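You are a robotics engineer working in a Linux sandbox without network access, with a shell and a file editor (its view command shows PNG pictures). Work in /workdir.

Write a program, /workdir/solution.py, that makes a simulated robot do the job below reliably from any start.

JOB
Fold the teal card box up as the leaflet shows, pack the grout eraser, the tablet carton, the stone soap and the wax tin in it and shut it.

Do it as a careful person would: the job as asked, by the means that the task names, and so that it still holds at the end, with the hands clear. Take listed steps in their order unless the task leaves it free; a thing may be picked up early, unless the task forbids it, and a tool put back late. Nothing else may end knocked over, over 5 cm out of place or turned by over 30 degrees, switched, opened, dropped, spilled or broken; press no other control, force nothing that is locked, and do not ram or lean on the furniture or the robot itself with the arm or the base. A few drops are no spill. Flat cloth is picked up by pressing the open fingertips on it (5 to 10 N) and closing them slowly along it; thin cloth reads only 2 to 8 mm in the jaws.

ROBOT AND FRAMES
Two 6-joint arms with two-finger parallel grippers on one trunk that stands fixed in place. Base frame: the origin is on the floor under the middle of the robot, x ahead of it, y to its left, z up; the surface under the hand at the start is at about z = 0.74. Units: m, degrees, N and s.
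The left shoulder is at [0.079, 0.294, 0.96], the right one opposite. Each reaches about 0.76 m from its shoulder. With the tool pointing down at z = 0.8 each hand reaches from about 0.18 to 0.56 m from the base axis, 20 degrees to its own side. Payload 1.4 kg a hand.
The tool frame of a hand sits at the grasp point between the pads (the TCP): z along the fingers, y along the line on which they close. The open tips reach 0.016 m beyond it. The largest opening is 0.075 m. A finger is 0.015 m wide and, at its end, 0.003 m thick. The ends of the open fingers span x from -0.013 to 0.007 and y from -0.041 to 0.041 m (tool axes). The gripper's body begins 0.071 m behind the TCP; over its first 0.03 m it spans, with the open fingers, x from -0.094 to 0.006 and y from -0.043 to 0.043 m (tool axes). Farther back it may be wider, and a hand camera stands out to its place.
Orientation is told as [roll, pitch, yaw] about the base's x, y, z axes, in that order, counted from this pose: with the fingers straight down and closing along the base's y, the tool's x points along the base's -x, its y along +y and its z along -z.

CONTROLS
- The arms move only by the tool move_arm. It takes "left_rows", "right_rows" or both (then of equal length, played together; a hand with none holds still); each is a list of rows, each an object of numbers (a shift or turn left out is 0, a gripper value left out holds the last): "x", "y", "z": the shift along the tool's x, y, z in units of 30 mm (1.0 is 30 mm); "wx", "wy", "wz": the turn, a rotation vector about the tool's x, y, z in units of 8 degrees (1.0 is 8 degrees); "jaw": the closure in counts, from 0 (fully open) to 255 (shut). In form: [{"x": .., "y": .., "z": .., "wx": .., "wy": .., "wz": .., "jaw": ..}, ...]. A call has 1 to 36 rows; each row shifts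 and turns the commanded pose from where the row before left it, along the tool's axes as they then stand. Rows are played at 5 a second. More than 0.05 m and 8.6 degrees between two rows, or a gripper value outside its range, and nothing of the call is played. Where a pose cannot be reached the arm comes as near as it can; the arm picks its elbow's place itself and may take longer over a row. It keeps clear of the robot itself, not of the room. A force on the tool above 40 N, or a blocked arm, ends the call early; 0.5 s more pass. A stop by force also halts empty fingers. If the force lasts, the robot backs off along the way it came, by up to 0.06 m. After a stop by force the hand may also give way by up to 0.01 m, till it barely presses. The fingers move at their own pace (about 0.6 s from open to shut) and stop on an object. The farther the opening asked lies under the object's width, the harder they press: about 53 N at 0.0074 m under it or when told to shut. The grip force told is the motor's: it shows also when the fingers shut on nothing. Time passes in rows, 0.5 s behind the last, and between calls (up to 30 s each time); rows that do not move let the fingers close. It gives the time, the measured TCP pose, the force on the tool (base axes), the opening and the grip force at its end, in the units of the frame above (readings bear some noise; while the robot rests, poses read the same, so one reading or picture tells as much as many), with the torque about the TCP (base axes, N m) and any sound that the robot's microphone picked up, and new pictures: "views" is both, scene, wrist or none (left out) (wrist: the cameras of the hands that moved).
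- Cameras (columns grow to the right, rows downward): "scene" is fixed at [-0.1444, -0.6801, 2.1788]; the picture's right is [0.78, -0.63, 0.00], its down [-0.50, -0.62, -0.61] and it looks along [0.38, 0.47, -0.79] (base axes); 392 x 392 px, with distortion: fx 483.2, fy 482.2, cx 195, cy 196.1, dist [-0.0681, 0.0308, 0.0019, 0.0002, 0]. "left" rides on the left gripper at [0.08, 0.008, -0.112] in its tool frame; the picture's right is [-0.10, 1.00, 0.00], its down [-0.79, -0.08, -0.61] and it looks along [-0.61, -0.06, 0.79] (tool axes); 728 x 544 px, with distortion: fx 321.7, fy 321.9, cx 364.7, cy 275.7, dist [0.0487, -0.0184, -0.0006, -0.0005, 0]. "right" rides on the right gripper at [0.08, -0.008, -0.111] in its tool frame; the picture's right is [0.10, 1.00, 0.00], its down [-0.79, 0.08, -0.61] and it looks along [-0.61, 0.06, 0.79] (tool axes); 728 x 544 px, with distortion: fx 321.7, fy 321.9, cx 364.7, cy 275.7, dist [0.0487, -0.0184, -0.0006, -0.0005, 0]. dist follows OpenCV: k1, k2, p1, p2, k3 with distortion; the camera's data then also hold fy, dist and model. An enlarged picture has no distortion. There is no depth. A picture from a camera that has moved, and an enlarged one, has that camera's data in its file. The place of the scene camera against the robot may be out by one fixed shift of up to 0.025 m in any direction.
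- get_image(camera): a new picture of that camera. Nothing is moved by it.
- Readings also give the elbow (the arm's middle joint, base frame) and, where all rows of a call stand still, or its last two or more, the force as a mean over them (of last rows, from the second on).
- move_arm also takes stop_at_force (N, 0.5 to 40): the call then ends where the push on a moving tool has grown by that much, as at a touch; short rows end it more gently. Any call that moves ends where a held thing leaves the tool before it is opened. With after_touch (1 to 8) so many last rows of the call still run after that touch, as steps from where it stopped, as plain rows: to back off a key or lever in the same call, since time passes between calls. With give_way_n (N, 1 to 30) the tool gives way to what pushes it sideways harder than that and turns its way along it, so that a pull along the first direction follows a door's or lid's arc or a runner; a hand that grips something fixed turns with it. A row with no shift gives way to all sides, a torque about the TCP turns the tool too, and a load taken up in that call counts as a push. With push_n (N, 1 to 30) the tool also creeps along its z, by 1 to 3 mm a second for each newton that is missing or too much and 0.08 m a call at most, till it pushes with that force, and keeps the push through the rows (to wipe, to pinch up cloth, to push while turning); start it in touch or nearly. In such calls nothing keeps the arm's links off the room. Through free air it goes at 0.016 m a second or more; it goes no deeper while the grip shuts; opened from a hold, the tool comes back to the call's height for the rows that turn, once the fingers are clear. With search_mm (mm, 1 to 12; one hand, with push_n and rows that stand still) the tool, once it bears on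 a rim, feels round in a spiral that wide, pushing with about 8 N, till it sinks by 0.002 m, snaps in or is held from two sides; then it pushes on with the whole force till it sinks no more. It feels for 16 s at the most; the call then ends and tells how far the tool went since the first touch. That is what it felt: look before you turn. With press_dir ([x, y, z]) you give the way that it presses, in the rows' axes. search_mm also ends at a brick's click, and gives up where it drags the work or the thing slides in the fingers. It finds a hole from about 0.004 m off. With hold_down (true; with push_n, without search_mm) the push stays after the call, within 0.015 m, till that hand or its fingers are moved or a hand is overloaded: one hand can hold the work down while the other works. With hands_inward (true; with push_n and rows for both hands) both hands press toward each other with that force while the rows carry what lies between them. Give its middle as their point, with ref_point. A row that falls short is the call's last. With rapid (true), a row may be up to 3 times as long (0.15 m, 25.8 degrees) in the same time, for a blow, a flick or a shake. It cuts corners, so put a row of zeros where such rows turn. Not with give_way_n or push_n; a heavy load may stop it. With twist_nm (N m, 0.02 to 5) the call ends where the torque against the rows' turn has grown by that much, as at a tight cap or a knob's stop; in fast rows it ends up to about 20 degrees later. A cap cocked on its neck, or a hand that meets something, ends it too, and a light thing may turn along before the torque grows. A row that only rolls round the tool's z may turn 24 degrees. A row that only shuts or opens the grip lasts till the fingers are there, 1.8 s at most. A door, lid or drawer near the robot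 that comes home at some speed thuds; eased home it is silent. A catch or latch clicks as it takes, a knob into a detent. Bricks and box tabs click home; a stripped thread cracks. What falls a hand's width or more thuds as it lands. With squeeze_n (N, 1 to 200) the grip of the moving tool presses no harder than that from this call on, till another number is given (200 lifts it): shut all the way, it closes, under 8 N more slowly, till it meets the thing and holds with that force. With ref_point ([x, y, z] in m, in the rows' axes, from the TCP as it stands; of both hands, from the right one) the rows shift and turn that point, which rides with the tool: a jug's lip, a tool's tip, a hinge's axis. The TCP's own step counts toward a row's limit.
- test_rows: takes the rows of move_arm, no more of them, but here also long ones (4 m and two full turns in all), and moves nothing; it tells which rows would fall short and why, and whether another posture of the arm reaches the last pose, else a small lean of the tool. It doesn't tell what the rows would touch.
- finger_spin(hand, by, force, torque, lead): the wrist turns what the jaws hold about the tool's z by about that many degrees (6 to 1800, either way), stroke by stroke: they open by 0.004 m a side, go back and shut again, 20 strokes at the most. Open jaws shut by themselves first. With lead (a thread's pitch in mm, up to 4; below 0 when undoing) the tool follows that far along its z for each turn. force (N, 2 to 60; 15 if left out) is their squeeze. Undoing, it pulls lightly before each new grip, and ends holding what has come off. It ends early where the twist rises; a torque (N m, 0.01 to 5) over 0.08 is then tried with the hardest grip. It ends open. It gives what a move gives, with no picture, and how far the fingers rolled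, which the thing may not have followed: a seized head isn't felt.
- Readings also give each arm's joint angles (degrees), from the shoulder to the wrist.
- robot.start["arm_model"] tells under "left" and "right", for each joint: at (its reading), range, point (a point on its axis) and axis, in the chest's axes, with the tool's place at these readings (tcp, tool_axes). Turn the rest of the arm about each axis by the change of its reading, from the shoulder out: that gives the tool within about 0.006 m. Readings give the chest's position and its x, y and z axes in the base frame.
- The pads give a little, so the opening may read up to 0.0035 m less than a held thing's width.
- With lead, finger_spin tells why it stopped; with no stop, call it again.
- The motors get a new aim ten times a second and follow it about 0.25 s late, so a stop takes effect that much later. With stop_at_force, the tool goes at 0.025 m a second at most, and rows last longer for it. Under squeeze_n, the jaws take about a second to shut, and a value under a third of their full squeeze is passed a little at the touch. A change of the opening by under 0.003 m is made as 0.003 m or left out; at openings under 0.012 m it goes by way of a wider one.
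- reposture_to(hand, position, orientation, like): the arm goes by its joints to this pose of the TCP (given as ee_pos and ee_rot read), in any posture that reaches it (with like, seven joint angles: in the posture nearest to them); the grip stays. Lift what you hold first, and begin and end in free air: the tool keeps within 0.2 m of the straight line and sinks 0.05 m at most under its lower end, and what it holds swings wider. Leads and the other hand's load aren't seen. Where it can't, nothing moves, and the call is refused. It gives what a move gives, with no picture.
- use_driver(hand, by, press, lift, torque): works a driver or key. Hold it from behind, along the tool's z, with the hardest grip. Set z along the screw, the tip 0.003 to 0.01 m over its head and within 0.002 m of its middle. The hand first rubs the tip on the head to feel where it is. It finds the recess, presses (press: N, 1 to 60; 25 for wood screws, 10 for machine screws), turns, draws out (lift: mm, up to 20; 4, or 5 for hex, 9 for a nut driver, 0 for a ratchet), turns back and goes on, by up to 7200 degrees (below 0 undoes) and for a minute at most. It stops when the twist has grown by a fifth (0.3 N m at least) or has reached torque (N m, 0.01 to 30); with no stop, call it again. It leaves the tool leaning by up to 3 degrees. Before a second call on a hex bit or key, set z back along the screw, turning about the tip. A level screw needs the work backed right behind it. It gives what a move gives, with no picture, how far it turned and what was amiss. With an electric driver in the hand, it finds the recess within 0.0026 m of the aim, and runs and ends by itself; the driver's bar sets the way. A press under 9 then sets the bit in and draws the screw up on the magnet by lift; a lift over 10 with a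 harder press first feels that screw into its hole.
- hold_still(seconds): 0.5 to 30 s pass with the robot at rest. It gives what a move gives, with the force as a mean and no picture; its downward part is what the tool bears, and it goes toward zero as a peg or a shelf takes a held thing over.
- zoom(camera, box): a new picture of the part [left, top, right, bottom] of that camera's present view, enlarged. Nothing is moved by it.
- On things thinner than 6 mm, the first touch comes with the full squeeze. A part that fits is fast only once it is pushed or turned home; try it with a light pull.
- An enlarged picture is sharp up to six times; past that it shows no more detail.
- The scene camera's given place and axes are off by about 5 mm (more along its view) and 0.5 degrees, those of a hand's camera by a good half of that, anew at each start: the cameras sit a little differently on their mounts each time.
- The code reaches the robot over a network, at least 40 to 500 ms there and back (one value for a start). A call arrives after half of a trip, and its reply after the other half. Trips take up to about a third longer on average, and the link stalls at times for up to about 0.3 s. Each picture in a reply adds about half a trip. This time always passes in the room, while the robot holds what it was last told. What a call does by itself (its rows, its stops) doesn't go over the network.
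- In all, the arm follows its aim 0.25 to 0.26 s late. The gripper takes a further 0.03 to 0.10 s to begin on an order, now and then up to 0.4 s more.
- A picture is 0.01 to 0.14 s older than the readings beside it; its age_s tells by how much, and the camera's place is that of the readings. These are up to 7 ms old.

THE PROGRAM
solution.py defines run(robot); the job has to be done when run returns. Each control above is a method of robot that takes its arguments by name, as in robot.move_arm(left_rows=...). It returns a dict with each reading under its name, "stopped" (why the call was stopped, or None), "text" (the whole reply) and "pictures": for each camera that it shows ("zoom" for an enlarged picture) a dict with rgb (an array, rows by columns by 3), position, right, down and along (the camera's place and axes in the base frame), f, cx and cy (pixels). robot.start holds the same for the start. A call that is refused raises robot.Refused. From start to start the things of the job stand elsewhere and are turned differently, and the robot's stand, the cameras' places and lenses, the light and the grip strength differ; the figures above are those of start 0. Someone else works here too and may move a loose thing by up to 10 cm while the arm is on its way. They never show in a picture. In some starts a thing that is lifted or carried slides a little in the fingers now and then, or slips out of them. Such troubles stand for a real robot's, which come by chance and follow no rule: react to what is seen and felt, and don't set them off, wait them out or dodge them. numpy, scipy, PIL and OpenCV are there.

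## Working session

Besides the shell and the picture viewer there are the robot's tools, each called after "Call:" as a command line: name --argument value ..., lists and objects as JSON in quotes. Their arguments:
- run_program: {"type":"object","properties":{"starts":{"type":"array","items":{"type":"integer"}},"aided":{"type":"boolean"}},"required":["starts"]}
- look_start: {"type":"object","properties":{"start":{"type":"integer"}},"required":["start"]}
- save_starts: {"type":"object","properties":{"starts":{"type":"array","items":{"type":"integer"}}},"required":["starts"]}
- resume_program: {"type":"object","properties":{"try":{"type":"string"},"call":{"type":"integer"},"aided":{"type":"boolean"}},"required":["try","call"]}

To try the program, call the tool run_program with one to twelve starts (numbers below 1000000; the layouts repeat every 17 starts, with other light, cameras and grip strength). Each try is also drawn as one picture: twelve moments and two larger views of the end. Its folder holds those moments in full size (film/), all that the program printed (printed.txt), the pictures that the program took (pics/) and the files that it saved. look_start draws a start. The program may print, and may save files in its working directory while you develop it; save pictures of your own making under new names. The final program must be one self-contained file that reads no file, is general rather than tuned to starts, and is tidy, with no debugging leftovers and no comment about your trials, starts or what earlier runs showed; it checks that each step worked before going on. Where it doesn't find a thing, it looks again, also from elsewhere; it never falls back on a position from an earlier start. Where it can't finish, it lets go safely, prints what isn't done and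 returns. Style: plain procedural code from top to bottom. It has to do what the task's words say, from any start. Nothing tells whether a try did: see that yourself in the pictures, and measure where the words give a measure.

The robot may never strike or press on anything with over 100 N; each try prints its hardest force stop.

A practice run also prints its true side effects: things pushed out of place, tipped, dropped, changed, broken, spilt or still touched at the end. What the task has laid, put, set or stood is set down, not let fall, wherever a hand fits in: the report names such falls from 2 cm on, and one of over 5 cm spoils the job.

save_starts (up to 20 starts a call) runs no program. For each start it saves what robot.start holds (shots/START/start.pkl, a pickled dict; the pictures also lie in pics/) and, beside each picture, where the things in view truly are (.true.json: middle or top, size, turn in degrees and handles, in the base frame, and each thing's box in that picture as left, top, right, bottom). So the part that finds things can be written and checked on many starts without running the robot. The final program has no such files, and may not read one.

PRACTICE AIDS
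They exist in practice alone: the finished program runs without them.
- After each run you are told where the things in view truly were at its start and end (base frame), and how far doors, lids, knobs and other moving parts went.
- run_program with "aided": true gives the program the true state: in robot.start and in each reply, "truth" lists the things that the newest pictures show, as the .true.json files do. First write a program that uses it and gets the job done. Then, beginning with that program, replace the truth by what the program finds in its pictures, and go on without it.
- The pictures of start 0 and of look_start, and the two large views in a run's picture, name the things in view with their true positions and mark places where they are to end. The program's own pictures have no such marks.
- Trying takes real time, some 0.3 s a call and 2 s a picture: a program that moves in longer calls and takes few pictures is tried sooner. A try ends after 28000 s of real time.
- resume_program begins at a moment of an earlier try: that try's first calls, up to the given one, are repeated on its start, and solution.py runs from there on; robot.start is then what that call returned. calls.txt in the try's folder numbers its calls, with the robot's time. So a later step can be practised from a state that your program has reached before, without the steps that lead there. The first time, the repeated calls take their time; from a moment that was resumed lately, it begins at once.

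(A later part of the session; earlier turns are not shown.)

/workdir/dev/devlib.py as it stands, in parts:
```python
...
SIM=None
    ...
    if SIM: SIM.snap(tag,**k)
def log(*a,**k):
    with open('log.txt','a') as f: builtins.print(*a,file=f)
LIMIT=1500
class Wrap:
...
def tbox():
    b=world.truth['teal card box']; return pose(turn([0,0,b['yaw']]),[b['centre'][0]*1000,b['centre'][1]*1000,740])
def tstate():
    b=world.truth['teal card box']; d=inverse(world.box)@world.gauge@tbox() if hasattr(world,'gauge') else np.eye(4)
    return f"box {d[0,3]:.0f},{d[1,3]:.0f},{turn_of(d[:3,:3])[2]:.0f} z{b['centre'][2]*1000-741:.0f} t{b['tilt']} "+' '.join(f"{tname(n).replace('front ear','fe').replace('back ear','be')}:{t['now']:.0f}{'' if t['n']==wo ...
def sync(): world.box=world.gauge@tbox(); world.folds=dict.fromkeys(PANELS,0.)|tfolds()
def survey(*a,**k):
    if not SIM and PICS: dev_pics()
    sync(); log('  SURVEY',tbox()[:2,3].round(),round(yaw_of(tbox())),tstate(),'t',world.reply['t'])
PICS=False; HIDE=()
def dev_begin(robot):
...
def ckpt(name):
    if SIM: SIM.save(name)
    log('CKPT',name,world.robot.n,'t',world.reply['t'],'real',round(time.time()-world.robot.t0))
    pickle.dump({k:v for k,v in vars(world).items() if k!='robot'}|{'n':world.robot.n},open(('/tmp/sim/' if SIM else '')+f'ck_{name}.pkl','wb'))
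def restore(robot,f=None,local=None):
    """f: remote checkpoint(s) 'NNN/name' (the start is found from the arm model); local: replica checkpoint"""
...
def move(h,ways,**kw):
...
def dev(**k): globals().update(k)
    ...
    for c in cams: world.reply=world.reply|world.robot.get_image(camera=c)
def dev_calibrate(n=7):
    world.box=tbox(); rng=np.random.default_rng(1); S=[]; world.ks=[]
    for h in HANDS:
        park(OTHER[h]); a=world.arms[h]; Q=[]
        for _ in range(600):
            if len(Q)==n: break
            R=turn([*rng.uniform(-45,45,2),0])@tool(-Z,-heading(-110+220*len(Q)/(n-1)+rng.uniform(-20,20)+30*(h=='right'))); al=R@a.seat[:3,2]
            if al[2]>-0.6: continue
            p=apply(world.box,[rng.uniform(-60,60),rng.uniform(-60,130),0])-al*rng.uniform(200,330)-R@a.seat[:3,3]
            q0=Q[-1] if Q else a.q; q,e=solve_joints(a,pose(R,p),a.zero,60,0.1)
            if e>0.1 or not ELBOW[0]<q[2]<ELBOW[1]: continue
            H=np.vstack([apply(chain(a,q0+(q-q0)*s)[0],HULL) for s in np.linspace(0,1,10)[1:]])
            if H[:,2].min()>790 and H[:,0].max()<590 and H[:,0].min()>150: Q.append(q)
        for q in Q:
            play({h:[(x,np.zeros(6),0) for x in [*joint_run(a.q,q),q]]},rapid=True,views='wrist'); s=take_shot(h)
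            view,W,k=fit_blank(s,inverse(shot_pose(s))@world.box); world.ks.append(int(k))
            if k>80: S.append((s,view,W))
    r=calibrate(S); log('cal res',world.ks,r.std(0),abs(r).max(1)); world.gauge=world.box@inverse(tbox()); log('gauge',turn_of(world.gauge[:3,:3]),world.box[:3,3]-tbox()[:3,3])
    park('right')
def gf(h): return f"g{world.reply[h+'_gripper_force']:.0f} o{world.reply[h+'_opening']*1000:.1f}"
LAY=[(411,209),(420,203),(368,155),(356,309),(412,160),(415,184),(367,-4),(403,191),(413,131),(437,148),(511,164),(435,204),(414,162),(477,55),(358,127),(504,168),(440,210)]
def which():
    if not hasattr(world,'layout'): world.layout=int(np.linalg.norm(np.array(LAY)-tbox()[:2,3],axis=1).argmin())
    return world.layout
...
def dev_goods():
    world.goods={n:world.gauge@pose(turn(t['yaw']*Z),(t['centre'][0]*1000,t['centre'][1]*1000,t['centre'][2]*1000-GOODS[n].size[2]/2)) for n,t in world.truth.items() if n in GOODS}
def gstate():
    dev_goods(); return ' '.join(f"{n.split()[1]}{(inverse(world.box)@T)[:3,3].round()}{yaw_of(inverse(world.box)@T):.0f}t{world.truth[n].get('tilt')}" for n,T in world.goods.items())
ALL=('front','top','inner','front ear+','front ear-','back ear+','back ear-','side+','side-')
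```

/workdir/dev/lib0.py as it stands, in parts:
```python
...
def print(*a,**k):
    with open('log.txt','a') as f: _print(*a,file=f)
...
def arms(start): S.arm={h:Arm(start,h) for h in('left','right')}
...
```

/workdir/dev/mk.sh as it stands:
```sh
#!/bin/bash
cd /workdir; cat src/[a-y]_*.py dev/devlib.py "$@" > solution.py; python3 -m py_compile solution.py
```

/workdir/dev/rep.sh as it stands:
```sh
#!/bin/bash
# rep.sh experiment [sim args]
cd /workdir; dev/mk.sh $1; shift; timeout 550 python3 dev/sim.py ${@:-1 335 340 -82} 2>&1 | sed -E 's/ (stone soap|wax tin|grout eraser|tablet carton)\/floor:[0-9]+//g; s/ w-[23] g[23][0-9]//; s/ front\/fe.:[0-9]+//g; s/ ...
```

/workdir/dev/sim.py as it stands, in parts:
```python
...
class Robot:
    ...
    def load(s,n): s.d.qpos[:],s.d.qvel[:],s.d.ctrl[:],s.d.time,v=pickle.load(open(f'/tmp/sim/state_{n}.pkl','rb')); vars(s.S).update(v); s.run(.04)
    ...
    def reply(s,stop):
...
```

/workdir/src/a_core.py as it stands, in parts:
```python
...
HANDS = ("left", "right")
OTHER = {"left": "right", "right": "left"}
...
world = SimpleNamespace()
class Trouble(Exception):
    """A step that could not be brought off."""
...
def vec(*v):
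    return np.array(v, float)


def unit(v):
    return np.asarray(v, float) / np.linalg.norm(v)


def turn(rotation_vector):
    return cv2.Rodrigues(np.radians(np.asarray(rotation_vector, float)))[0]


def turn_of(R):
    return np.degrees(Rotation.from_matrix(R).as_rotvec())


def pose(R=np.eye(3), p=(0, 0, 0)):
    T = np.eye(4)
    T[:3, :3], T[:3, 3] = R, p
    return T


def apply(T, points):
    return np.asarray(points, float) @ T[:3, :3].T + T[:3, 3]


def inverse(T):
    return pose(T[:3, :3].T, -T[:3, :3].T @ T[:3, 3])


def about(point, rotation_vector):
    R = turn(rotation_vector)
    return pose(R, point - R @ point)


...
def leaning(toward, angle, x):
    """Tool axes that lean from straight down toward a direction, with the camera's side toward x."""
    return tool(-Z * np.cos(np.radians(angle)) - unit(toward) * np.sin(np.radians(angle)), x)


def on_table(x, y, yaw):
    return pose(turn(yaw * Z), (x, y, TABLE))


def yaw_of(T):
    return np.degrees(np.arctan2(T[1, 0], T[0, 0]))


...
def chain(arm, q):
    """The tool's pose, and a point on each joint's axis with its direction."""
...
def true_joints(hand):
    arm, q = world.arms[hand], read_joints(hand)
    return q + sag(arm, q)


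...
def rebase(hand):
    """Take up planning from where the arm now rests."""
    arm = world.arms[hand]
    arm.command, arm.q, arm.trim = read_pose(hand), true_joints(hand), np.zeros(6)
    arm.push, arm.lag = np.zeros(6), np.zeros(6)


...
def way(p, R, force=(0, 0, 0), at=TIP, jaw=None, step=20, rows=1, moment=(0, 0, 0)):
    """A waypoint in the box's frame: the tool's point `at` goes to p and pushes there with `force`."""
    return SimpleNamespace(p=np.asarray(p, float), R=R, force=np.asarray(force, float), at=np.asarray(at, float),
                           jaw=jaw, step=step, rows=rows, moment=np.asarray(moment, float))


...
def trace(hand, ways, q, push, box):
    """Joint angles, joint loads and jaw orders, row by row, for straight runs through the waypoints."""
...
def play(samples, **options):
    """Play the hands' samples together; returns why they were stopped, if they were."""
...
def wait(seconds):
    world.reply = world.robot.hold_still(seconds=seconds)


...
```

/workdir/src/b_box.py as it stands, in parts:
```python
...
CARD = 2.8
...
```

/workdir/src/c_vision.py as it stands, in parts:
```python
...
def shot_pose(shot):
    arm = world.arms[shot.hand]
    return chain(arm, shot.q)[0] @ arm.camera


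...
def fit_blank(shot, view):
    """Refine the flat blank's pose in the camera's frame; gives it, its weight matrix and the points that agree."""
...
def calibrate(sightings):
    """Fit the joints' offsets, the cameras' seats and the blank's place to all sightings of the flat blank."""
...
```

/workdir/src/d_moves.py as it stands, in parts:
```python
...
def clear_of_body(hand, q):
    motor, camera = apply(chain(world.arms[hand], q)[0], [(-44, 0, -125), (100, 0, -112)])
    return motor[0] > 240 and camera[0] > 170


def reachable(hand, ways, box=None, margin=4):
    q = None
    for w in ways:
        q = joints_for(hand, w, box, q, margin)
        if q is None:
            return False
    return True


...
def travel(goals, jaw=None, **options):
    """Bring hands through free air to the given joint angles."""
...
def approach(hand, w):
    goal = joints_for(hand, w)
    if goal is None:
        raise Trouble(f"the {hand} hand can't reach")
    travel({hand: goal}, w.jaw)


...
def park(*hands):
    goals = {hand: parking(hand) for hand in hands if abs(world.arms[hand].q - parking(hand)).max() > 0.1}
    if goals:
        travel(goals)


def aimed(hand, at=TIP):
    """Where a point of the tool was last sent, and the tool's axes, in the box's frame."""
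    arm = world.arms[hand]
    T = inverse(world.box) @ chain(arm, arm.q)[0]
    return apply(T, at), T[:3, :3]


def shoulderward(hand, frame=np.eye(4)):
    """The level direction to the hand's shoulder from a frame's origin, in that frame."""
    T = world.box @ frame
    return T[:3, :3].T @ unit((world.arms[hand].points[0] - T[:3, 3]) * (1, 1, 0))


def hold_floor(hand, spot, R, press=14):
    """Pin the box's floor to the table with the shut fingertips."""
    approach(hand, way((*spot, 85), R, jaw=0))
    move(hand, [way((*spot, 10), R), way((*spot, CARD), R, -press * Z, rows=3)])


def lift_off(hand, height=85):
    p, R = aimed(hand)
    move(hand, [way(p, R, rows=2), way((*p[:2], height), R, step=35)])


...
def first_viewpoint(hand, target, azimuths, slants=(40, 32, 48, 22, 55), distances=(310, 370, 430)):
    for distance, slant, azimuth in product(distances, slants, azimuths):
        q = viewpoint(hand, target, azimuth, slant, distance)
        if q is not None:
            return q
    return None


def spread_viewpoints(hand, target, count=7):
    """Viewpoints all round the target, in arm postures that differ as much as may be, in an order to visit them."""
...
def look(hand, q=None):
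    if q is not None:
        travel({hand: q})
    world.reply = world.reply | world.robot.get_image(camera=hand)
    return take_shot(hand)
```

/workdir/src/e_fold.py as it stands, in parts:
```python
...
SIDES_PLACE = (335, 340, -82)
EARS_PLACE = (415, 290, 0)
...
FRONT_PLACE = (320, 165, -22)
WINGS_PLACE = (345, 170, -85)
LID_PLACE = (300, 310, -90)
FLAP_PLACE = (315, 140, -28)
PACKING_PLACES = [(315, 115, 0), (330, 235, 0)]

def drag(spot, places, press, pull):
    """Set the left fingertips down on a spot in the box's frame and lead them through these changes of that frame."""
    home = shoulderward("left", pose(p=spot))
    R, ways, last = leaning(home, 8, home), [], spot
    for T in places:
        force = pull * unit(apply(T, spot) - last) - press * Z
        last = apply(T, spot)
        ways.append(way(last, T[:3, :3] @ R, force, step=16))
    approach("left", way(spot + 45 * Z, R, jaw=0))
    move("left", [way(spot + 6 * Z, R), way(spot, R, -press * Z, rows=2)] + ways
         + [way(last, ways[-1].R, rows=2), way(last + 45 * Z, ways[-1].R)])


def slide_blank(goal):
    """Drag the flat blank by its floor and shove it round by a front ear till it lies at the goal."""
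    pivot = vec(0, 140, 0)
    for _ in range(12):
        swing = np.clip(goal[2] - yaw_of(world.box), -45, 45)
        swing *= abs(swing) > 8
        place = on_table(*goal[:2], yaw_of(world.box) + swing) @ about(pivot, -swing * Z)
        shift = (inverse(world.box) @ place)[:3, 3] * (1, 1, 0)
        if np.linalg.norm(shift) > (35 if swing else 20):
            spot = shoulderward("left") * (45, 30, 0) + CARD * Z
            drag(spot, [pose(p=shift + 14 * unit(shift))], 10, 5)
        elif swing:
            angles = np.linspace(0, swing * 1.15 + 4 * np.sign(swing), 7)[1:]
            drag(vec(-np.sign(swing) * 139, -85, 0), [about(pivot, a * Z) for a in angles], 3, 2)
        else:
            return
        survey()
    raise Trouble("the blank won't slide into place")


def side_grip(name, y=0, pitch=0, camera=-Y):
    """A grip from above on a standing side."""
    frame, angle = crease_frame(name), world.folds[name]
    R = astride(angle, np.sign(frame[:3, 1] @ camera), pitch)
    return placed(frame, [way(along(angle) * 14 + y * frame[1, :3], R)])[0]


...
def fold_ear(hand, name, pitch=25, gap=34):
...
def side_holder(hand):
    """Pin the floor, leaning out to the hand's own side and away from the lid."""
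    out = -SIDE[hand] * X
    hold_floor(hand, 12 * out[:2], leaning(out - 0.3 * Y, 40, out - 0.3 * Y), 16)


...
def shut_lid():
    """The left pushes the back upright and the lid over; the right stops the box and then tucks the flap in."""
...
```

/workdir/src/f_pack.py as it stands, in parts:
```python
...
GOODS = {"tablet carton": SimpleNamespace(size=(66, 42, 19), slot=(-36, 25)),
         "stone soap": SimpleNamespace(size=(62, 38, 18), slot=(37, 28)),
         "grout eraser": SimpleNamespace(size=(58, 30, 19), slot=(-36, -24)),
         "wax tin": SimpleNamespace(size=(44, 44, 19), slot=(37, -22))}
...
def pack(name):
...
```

```bash
cd /workdir; cat > src/g_main.py <<'E'


# ---------------------------------------------------------------- the job

def back_off():
    """Let go, and draw low hands back along their fingers and up."""
    for hand in HANDS:
        rebase(hand)
    for hand in HANDS:
        p, R = aimed(hand)
        if p[2] < 130:
            gripping = world.arms[hand].jaw > 250 and world.reply[hand + "_opening"] > 0.001
            away = p - 60 * R[:, 2]
            ways = [way(p, R, jaw=world.reply[hand + "_opening"] * 1000 + 25 if gripping else None, rows=3),
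                    way(away, R), way(away + 50 * Z, R)]
            play({hand: trace(hand, ways, world.arms[hand].q, np.zeros(6), world.box)[0]})


def attempt(what, done, step, *arguments, tries=3):
    """Do a step and look at the result, again if need be."""
    for _ in range(tries):
        if done():
            return
        try:
            step(*arguments)
        except (Trouble, world.robot.Refused) as trouble:
            print(f"Trouble with {what}: {trouble}")
            back_off()
        survey()
    if not done():
        raise Trouble(what)


def lies_at(place, shift=25, swing=9):
    offset = inverse(on_table(*place)) @ world.box
    return np.linalg.norm(offset[:2, 3]) < shift and abs(yaw_of(offset)) < swing


def folded(angle, *names):
    return lambda: all(world.folds[name] > angle for name in names)


def at_place(place, step, *arguments):
    attempt("moving the box", lambda: lies_at(place), move_box, place, tries=4)
    step(*arguments)


def fold_front_ears():
    hold_floor("right", (0, -145), leaning(-Y, 45, -X))
    for name in ("front ear+", "front ear-"):
        if world.folds[name] < EAR_IN:
            fold_ear("left", name)
    lift_off("right")


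def fold_back_ear(hand, name):
    park(hand)
    side_holder(OTHER[hand])
    fold_ear(hand, name)
    park(hand)
    lift_off(OTHER[hand])


EAR_IN = 72


def raise_sides():
    slide_blank(SIDES_PLACE)
    for name in ("side+", "side-"):
        attempt("starting a side", folded(14, name), pry, "left", name, 45, tries=4)
        attempt("raising a side", folded(73, name), bend, "left", name, 133, 16)


def close_front():
    attempt("the front ears", folded(EAR_IN, "front ear+", "front ear-"), at_place, EARS_PLACE, fold_front_ears)
    attempt("starting the front wall", folded(20, "front"), at_place, EARS_PLACE, start_front)
    attempt("locking the front wall", folded(80, "front", "top", "inner"), at_place, FRONT_PLACE, lock_front)


def close_back():
    for hand, name in (("right", "back ear+"), ("left", "back ear-")):
        attempt("a back ear", folded(EAR_IN, name), at_place, WINGS_PLACE, fold_back_ear, hand, name)
    attempt("raising the back wall", folded(25, "back"), at_place, WINGS_PLACE, raise_back)


def shape_lid():
    for name in ("wing-", "wing+"):
        attempt("a lid wing", folded(86, name), at_place, LID_PLACE, bend, "left", name, 154, 20, 15, -10, 19)
    attempt("the lid flap", folded(84, "flap"), at_place, FLAP_PLACE, bend, "left", "flap", 154, 20, 15, 18, 19, 7)
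E
python3 - <<'E'
s=open('/workdir/dev/devlib.py').read()
i=s.index('def dev_calibrate'); j=s.index('def gf(h)')
s=s[:i]+'''def dev_calibrate():
    world.box=tbox(); S=[]; world.ks=[]
    for h in HANDS[::-1]:
        park(OTHER[h]); play({h:[(world.arms[h].q,np.zeros(6),0)]})
        for q in spread_viewpoints(h,apply(world.box,vec(0,40,0)+70*(h=="right")*shoulderward(h))):
            s=look(h,q); view,W,k=fit_blank(s,inverse(shot_pose(s))@world.box); world.ks.append(int(k)); record(s,'cal')
            if k>80: S.append((s,view,W))
    r=calibrate(S); log('cal res',world.ks,r.std(0),abs(r).max(1)); world.gauge=world.box@inverse(tbox()); log('gauge',turn_of(world.gauge[:3,:3]),world.box[:3,3]-tbox()[:3,3])
def record(s,tag):
    d=dict(n=world.robot.n,tag=tag,hand=s.hand,q=s.q,camera=shot_pose(s),tool=chain(world.arms[s.hand],s.q)[0],position=s.picture['position'],picture={k:v for k,v in s.picture.items() if k!='rgb'},
      was=(world.box,dict(world.folds)),truth=dict(world.truth),gauge=getattr(world,'gauge',np.eye(4)),opening=world.reply[s.hand+'_opening'],qs={h:true_joints(h) for h in HANDS})
    with open('shots.pkl','ab') as f: pickle.dump(d,f)
def dev_pics(both=True):
    park('right'); T=world.box; world.box=world.gauge@tbox(); c=apply(world.box,(0,45,15)); Q=[first_viewpoint('left',c,az) for az in ((120,100,140,160),(-120,-140,-100,-160))]
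    Q=sorted([q for q in Q if q is not None],key=lambda q:abs(q-world.arms['left'].q).max()); F=world.folds
    for q in Q[:1+both]:
        sync()
        if SIM: travel({'left':q})
        else: s=look('left',q); world.box,world.folds=T,F; record(s,'survey')
'''+s[j:]
s=s.replace("    if not SIM and PICS: dev_pics()\n","    if PICS: dev_pics(PICS>1)\n    else: park('right')\n")
s=s.replace("def log(*a,**k):","def print(*a): log('PRINT',*a)\ndef log(*a,**k):")
s=s.replace("LIMIT=1500","LIMIT=3300")
open('/workdir/dev/devlib.py','w').write(s)
E
cat > dev/m1.py <<'E'
def pack_all():
    attempt("moving the box", lambda: lies_at(PACKING_PLACES[0]), move_box, PACKING_PLACES[0], tries=4)
    park('left')
    dev_goods(); c=np.mean([T[:3,3] for T in world.goods.values()],0)
    for n in GOODS:
        q=first_viewpoint('right',c,(-120,-140,-100,180,-80),(25,35,45),(290,340))
        if q is not None and not SIM: record(look('right',q),'tray')
        dev_goods(); pack(n); log(gstate())
    survey()
_settle=settle
def settle(h,*a,**k):
    import sys
    _settle(h,*a,**k)
    if sys._getframe(1).f_code.co_name=='pack' and not SIM: record(look(h),'hover')
def run(robot):
    restore(robot); dev(PICS=1,QUIET=bool(SIM),HIDE=ALL)
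    if not SIM and which()%2: dev(PICS=2)
    for f in (raise_sides,close_front,close_back,shape_lid,pack_all):
        try: f()
        except Trouble as t: log('FAILED',t); return
        ckpt(f.__name__)
    park('left'); dev(SPLIT=3); shut_lid(); survey(); wait(5); log(tstate())
E
W=170 dev/rep.sh dev/m1.py 1
```

```text
  SURVEY [367. 272.] -70 box 0,0,0  t 10.3
  SURVEY [348. 309.] -73 box 0,0,0  t 17.0
  SURVEY [341. 341.] -83 box 0,0,0  t 25.1
  SURVEY [339. 350.] -83 box 0,0,0 side+:18 t 38.3
  SURVEY [348. 349.] -84 box 0,0,0 side+:78 t 67.1
  SURVEY [349. 333.] -82 box 0,0,0 side-:16 side+:78 t 79.2
  SURVEY [351. 339.] -82 box 0,0,0 side-:78 side+:78 t 108.2
CKPT raise_sides 35 t 108.2 real 16
  SURVEY [413. 290.] 0 box 0,0,0 side-:78 side+:78 t 118.9
   NEAR {} 37
  SURVEY [415. 293.] -1 box 0,0,0 side-:78 side+:78 t 152.8
  SURVEY [323. 168.] -22 box 0,0,0 front:36 side-:78 side+:78 t 180.3
   TEXT click
  SURVEY [323. 166.] -22 box 0,0,0  t 202.3
CKPT close_front 79 t 202.3 real 29
  SURVEY [345. 170.] -85 box 0,0,0  t 213.4
   NEAR {} 32
  SURVEY [346. 169.] -85 box 0,0,0  t 234.5
   NEAR {} 36
   NEAR {} 30
  SURVEY [345. 170.] -85 box 0,0,0  t 260.6
   NEAR {} 29
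  SURVEY [342. 165.] -84 box 0,0,0 back:34 wing-:28 t 290.0
CKPT close_back 119 t 290.0 real 41
  SURVEY [300. 311.] -90 box 0,0,0 back:34 wing-:28 t 300.5
  SURVEY [307. 313.] -90 box 0,0,0 back:34 wing-:91 t 338.1
  SURVEY [316. 313.] -90 box 0,0,0 back:34 wing-:91 wing+:91 t 375.7
  SURVEY [314. 141.] -28 box 0,0,0 back:34 wing-:91 wing+:91 t 387.2
  SURVEY [314. 132.] -29 box 0,0,0 back:34 wing-:91 flap:92 wing+:91 t 424.8
CKPT shape_lid 144 t 424.8 real 60
  SURVEY [316. 116.] 0 box 0,0,0 back:34 wing-:91 flap:92 wing+:91 t 435.3
eraser[ 251. -292.    4.]175t0 carton[-36.  24.   3.]-180t0 soap[ 152. -284.    4.]175t0 tin[ 257. -221.    4.]85t0
eraser[ 251. -292.    4.]175t0 carton[-36.  24.   3.]-180t0 soap[38. 27.  3.]180t0 tin[ 257. -221.    4.]85t0
   NEAR {'rCAM': np.float64(149.2433924427962)} 100
eraser[-35. -26.   3.]-180t0 carton[-36.  24.   3.]-180t0 soap[37. 27.  3.]180t0 tin[ 257. -221.    4.]85t0
eraser[-36. -27.   3.]180t0 carton[-36.  22.   3.]180t0 soap[39. 31.  3.]175t0 tin[ 37. -23.   3.]120t0
  SURVEY [316. 115.] 0 box 0,0,0 back:34 wing-:91 flap:92 wing+:91 t 510.7
CKPT pack_all 197 t 510.7 real 70
  SURVEY [319. 108.] 0 box 0,0,0 back:53 wing-:91 lid:57 flap:92 wing+:91 t 561.6
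box -0,-0,0 back:53 wing-:91 lid:57 flap:92 wing+:91
 sim 567 s real 85 s
```

```bash
cd /workdir; python3 - <<'E'
s=open('/workdir/dev/devlib.py').read()
s=s.replace("""tstate(),'t',world.reply['t'])
PICS""","""tstate(),'t',world.reply['t'],'n',world.robot.n)
    if not SIM: dump(f'n{world.robot.n}')
def dump(name): pickle.dump({k:v for k,v in vars(world).items() if k!='robot'}|{'n':world.robot.n,'reply':world.reply|{'pictures':{}}},open(('/tmp/sim/' if SIM else '')+f'ck_{name}.pkl','wb'))
PICS""")
s=s.replace("""    pickle.dump({k:v for k,v in vars(world).items() if k!='robot'}|{'n':world.robot.n},open(('/tmp/sim/' if SIM else '')+f'ck_{name}.pkl','wb'))\n""","    dump(name)\n")
s=s.replace("sync(); log('  SURVEY',tbox()[:2,3].round(),round(yaw_of(tbox())),tstate(),","was=tstate(); sync(); log('  SURVEY',tbox()[:2,3].round(),round(yaw_of(tbox())),was,")
open('/workdir/dev/devlib.py','w').write(s)
E
grep -n "def survey" -A8 dev/devlib.py | cut -c1-200; W=170 timeout 100 dev/rep.sh dev/m1.py 13 seed=3 | head -20; cat > /tmp/dry.py <<'E'
# dry run of the remote-only branches with a fake robot
import runpy,pickle,os,numpy as np
os.makedirs('/tmp/dry',exist_ok=True); os.chdir('/tmp/dry')
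G=runpy.run_path('/workdir/solution.py')['run'].__globals__
st=pickle.load(open('/workdir/shots/1/start.pkl','rb')); import json,glob
st['truth']=[t for p in glob.glob('/workdir/shots/1/pics/*.true.json') for t in json.load(open(p))['things']]
class R:
    start=st
    class Refused(Exception): pass
    def __getattr__(s,n): return lambda **k: st|{'stopped':None,'text':''}
G['dev_begin'](R()); w=G['world']; w.box=G['tbox'](); w.gauge=np.eye(4); G['record'](G['look']('left'),'x'); G['dev'](PICS=2); G['survey'](); print(open('log.txt').read()[-300:])
try: G['dev_calibrate']()
except Exception as e: import traceback; traceback.print_exc()
print(open('log.txt').read()[-400:])
E
python3 /tmp/dry.py
```

```text
37:def survey(*a,**k):
38-    if PICS: dev_pics(PICS>1)
39-    else: park('right')
40-    was=tstate(); sync(); log('  SURVEY',tbox()[:2,3].round(),round(yaw_of(tbox())),was,'t',world.reply['t'],'n',world.robot.n)
41-    if not SIM: dump(f'n{world.robot.n}')
42-def dump(name): pickle.dump({k:v for k,v in vars(world).items() if k!='robot'}|{'n':world.robot.n,'reply':world.reply|{'pictures':{}}},open(('/tmp/sim/' if SIM else '')+f'ck_{name}.pkl','wb'))
43-PICS=False; HIDE=()
44-def dev_begin(robot):
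45-    world.truth={t['name'].replace('teal card box ',''):t|{'n':0} for t in robot.start.get('truth',[])}; begin(Wrap(robot))
  SURVEY [437. 367.] 58 box 0,-0,0  t 13.9 n 4
  SURVEY [426. 405.] 58 box 0,-0,-0  t 20.6 n 7
FAILED the left hand can't reach
 sim 21 s real 3 s
[78 0 17] e[ 0 -0.1 0 ] r[-0 -0 -0] F[ 1 -2 -1] w0  | box[ 0. -0.] 0 z1 t0 side+:61?
84 open l [99 0 70] e[-0 -0.1 0 ] r[-0 0 0] F[ 1 -2 -1] w40  | box[ 0. -0.] 0 z1 t0 side+:61?
   3 s later box[ 0. -0.] 0 z1 t0 side+:61?
CKPT a 85 t 131.0 real 0
  SURVEY [420. 203.] -64 box 0,0,0 z0 t0  t 0.0 n 6

?
84 open l [99 0 70] e[-0 -0.1 0 ] r[-0 0 0] F[ 1 -2 -1] w40  | box[ 0. -0.] 0 z1 t0 side+:61?
   3 s later box[ 0. -0.] 0 z1 t0 side+:61?
CKPT a 85 t 131.0 real 0
  SURVEY [420. 203.] -64 box 0,0,0 z0 t0  t 0.0 n 6
cal res [282, 282, 282, 282, 282, 282, 282, 384, 384, 384, 384, 384, 384, 384] [0. 0. 0. 0. 0. 0.] [0. 0. 0. 0. 0. 0. 0. 0. 0. 0. 0. 0. 0. 0.]
gauge [ 0.   0.  -0.3] [-1.8 -1.5  0. ]
```

```bash
cd /workdir; python3 - <<'E'
s=open('src/e_fold.py').read()
s=s.replace('''    R, ways, last = leaning(home, 8, home), [], spot
''','''    stretch = max(np.linalg.norm((apply(world.box @ T, spot) - world.arms["left"].points[0])[:2]) for T in [np.eye(4), *places])
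    R, ways, last = leaning(home, np.clip((stretch - 400) / 6, 8, 30), home), [], spot
''').replace("np.clip(goal[2] - yaw_of(world.box), -45, 45)","np.clip(goal[2] - yaw_of(world.box), -38, 38)").replace("for _ in range(12):\n        swing","for _ in range(14):\n        swing")
open('src/e_fold.py','w').write(s)
E
cat > dev/m0.py <<'E'
def run(robot):
    restore(robot); dev(PICS=1,QUIET=bool(SIM),HIDE=ALL); slide_blank(SIDES_PLACE)
E
for s in 13 12 8 6 10; do echo == $s; W=60 dev/rep.sh dev/m0.py $s seed=3 | sed 's/SURVEY//; s/box.* t/t/; s/ n .*//' | tr '\n' ' '; echo; done
```

```text
== 13
   [421. 364.] 58 t 13.9    [409. 399.] 58 t 20.8    [311. 313.] 22 t 31.1    NEAR {'lCAM': np.float64(155.9867305685905)} 999    [423. 344.] 27 t 39.0    [294. 326.] -9 t 49.3    NEAR {'lCAM': np.float64(157.61236754114537)} 999    [404. 304.] -4 t 57.0    [285. 357.] -40 t 67.5    NEAR {'lCAM': np.float64(157.84725746870276)} 999    [376. 274.] -33 t 75.6    [295. 374.] -68 t 85.9    NEAR {'lCAM': np.float64(158.08856839550768)} 999    [346. 310.] -64 t 93.0    [324. 369.] -82 t 102.1    [336. 341.] -80 t 108.6  sim 109 s real 16 s 
== 12
   [425. 314.] 27 t 11.5    [427. 353.] 27 t 18.4    [299. 331.] -9 t 28.7    NEAR {'lCAM': np.float64(151.0564848700581)} 999    [406. 305.] -4 t 36.6    [288. 358.] -40 t 47.1    NEAR {'lCAM': np.float64(159.97101496819155)} 999    [377. 272.] -32 t 55.2    [295. 371.] -68 t 65.7    NEAR {'lCAM': np.float64(156.99217654876708)} 999    [344. 312.] -64 t 72.8    [322. 370.] -82 t 81.7    [338. 339.] -80 t 88.2  sim 88 s real 12 s 
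== 8
   [417. 263.] -6 t 11.7    [420. 303.] -8 t 18.4    [304. 359.] -44 t 28.7    NEAR {'lCAM': np.float64(158.21498930400116)} 999    [373. 269.] -37 t 36.4    [297. 373.] -73 t 46.7    NEAR {'lCAM': np.float64(158.99415433966124)} 999    [339. 323.] -69 t 53.8    [325. 370.] -82 t 61.5    [337. 341.] -80 t 68.0  sim 68 s real 9 s 
== 6
   [317. 334.] -134 t 14.9    NEAR {'lCAM': np.float64(159.54854131458447)} 999    [370. 409.] -140 t 22.4    [306. 296.] -104 t 32.9    NEAR {'lCAM': np.float64(156.85865757567535)} 999    [341. 389.] -108 t 40.6    NEAR {'lMOTOR': np.float64(222.81052862586574)} 999    [327. 298.] -82 t 49.7    [337. 338.] -85 t 56.4  sim 56 s real 8 s 
== 10
   [392. 259.] -82 t 11.7    [346. 331.] -87 t 19.2  sim 19 s real 3 s 
```

```bash
cd /workdir; python3 - <<'E'
s=open('src/e_fold.py').read()
i=s.index('def slide_blank'); j=s.index('def side_grip')
s=s[:i]+'''def slide_blank(goal):
    """One step toward the goal: drag the flat blank by its floor, or shove it round by a front ear."""
    pivot, swing = vec(0, 140, 0), np.clip(goal[2] - yaw_of(world.box), -38, 38)
    swing *= abs(swing) > 8
    place = on_table(*goal[:2], yaw_of(world.box) + swing) @ about(pivot, -swing * Z)
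    shift = (inverse(world.box) @ place)[:3, 3] * (1, 1, 0)
    if not swing or np.linalg.norm(shift) > 45:
        drag(shoulderward("left") * (45, 30, 0) + CARD * Z, [pose(p=shift + 14 * unit(shift))], 10, 5)
    else:
        angles = np.linspace(0, swing * 1.15 + 4 * np.sign(swing), 7)[1:]
        drag(vec(-np.sign(swing) * 139, -85, 0), [about(pivot, a * Z) for a in angles], 3, 2)


'''+s[j:]
s=s.replace("8, 30), home), [], spot","8, 30), turn(50 * Z) @ home), [], spot")
open('src/e_fold.py','w').write(s)
s=open('src/g_main.py').read()
s=s.replace("    slide_blank(SIDES_PLACE)\n",'''    attempt("sliding the blank", lambda: lies_at(SIDES_PLACE), slide_blank, SIDES_PLACE, tries=20)\n''')
open('src/g_main.py','w').write(s)
E
sed -i 's/slide_blank(SIDES_PLACE)/attempt("sliding the blank", lambda: lies_at(SIDES_PLACE), slide_blank, SIDES_PLACE, tries=20)/' dev/m0.py
for s in 13 8 6 2; do echo == $s; W=60 dev/rep.sh dev/m0.py $s seed=3 | sed 's/SURVEY//; s/box.* t/t/; s/ n .*//' | tr '\n' ' '; echo; done; dev/mk.sh dev/m1.py
```

```text
== 13
   [416. 388.] 57 t 13.9    [312. 308.] 20 t 24.2    [429. 341.] 23 t 31.5    [299. 328.] -13 t 41.6    [403. 297.] -8 t 48.9    [287. 354.] -45 t 58.6    [368. 272.] -38 t 66.1    NEAR {'lCAM': np.float64(142.72680522781036)} 999    [294. 376.] -74 t 75.6    [337. 329.] -69 t 82.5    NEAR {'lCAM': np.float64(134.64100840068147)} 999    [323. 371.] -82 t 89.2    [337. 344.] -80 t 95.3  sim 95 s real 14 s 
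== 8
   [419. 267.] -6 t 11.9    [300. 319.] -42 t 21.6    [373. 268.] -37 t 28.7    NEAR {'lCAM': np.float64(147.65924257326907)} 999    [297. 371.] -73 t 38.2    [339. 326.] -69 t 45.1    NEAR {'lCAM': np.float64(136.33408756211793)} 999    [325. 370.] -82 t 51.8    [339. 342.] -80 t 57.9  sim 58 s real 9 s 
== 6
   [311. 345.] -134 t 15.1    [374. 412.] -139 t 23.2    NEAR {'lMOTOR': np.float64(211.74025541349928)} 999    [303. 302.] -103 t 33.7    [343. 389.] -107 t 41.0    NEAR {'lMOTOR': np.float64(190.65409712533108)} 999    [331. 301.] -82 t 50.7    NEAR {'lMOTOR': np.float64(212.1613244111703)} 999    [339. 344.] -85 t 57.2  sim 57 s real 9 s 
== 2
   [346. 405.] -125 t 12.5    NEAR {'lMOTOR': np.float64(176.37207520756505)} 999    [305. 281.] -89 t 23.2    NEAR {'lMOTOR': np.float64(198.01318372719192)} 999    [340. 340.] -93 t 30.3    NEAR {'lMOTOR': np.float64(203.67308017896357)} 999    [339. 299.] -81 t 38.6    NEAR {'lMOTOR': np.float64(227.83489064715098)} 999    [338. 342.] -84 t 45.1  sim 45 s real 7 s 
```

```bash
cd /workdir; python3 - <<'E'
s=open('src/e_fold.py').read()
i=s.index('def drag'); j=s.index('def slide_blank')
s=s[:i]+'''def drag(spots, press, pull):
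    """Set the left fingertips down on the first of these spots and lead them through the others."""
    home = shoulderward("left", pose(p=spots[0]))
    for lean, spin in product((8, 16, 0, 24, -12, 32), (0, 40, -40, 75, -75)):
        R = leaning(home, lean, turn(spin * Z) @ home)
        ways = [way(spots[0] + 45 * Z, R, jaw=0), way(spots[0] + 6 * Z, R), way(spots[0], R, -press * Z, rows=2)]
        ways += [way(b, R, pull * unit(b - a) - press * Z, step=16) for a, b in zip(spots, spots[1:])]
        if reachable("left", ways):
            approach("left", ways[0])
            return move("left", ways[1:] + [way(spots[-1], R, rows=2), way(spots[-1] + 45 * Z, R)])
    raise Trouble("the blank is out of reach")


'''+s[j:]
s=s.replace('''        drag(shoulderward("left") * (45, 30, 0) + CARD * Z, [pose(p=shift + 14 * unit(shift))], 10, 5)''','''        spot = shoulderward("left") * (45, 30, 0) * np.clip(world.box[0, 3] / 60 - 6, -1, 1) + CARD * Z
        drag([spot, spot + shift + 14 * unit(shift)], 10, 5)''')
s=s.replace('''drag(vec(-np.sign(swing) * 139, -85, 0), [about(pivot, a * Z) for a in angles], 3, 2)''','''drag([apply(about(pivot, a * Z), (-np.sign(swing) * 139, -85, 0)) for a in angles], 3, 2)''').replace("np.sign(swing), 7)[1:]","np.sign(swing), 7)")
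s=s.replace(''' * np.clip(world.box[0, 3] / 60 - 6, -1, 1)''','')
open('src/e_fold.py','w').write(s)
s=open('src/d_moves.py').read()
s=s.replace('''        if q is None:
            return False''','''        if q is None or not clear_of_body(hand, q):
            return False''')
open('src/d_moves.py','w').write(s)
E
for s in 13 8 6 2 10; do echo == $s; W=90 dev/rep.sh dev/m0.py $s seed=3 | sed 's/SURVEY//; s/box.* t/t/; s/ n .*//' | tr '\n' ' '; echo; done; dev/mk.sh dev/m1.py
```

```text
== 13
   [420. 363.] 58 t 13.9    [353. 283.] 27 t 24.4    [421. 346.] 30 t 31.9    [293. 323.] -6 t 42.6    [414. 303.] -1 t 49.9    [293. 350.] -37 t 60.0    [379. 274.] -31 t 67.3    [295. 372.] -66 t 78.0    [346. 309.] -61 t 85.7    [319. 374.] -82 t 95.2    [335. 343.] -79 t 101.9  sim 102 s real 14 s 
== 8
   [417. 263.] -6 t 11.7    [300. 320.] -42 t 21.8    [372. 269.] -37 t 28.9    [297. 374.] -73 t 39.6    [339. 324.] -68 t 47.1    [322. 370.] -82 t 55.2    [336. 343.] -80 t 61.7  sim 62 s real 9 s 
== 6
   [317. 334.] -134 t 14.9    [374. 411.] -140 t 22.8    [306. 298.] -104 t 33.5    [344. 394.] -109 t 41.0    [330. 304.] -83 t 50.3    [338. 341.] -85 t 57.0  sim 57 s real 7 s 
== 2
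   [347. 380.] -124 t 12.5    [362. 426.] -127 t 19.4    [322. 304.] -91 t 30.5    [337. 364.] -94 t 37.4    [336. 320.] -82 t 45.3  sim 45 s real 6 s 
== 10
   [392. 259.] -82 t 11.7    [346. 331.] -87 t 19.2  sim 19 s real 2 s 
```

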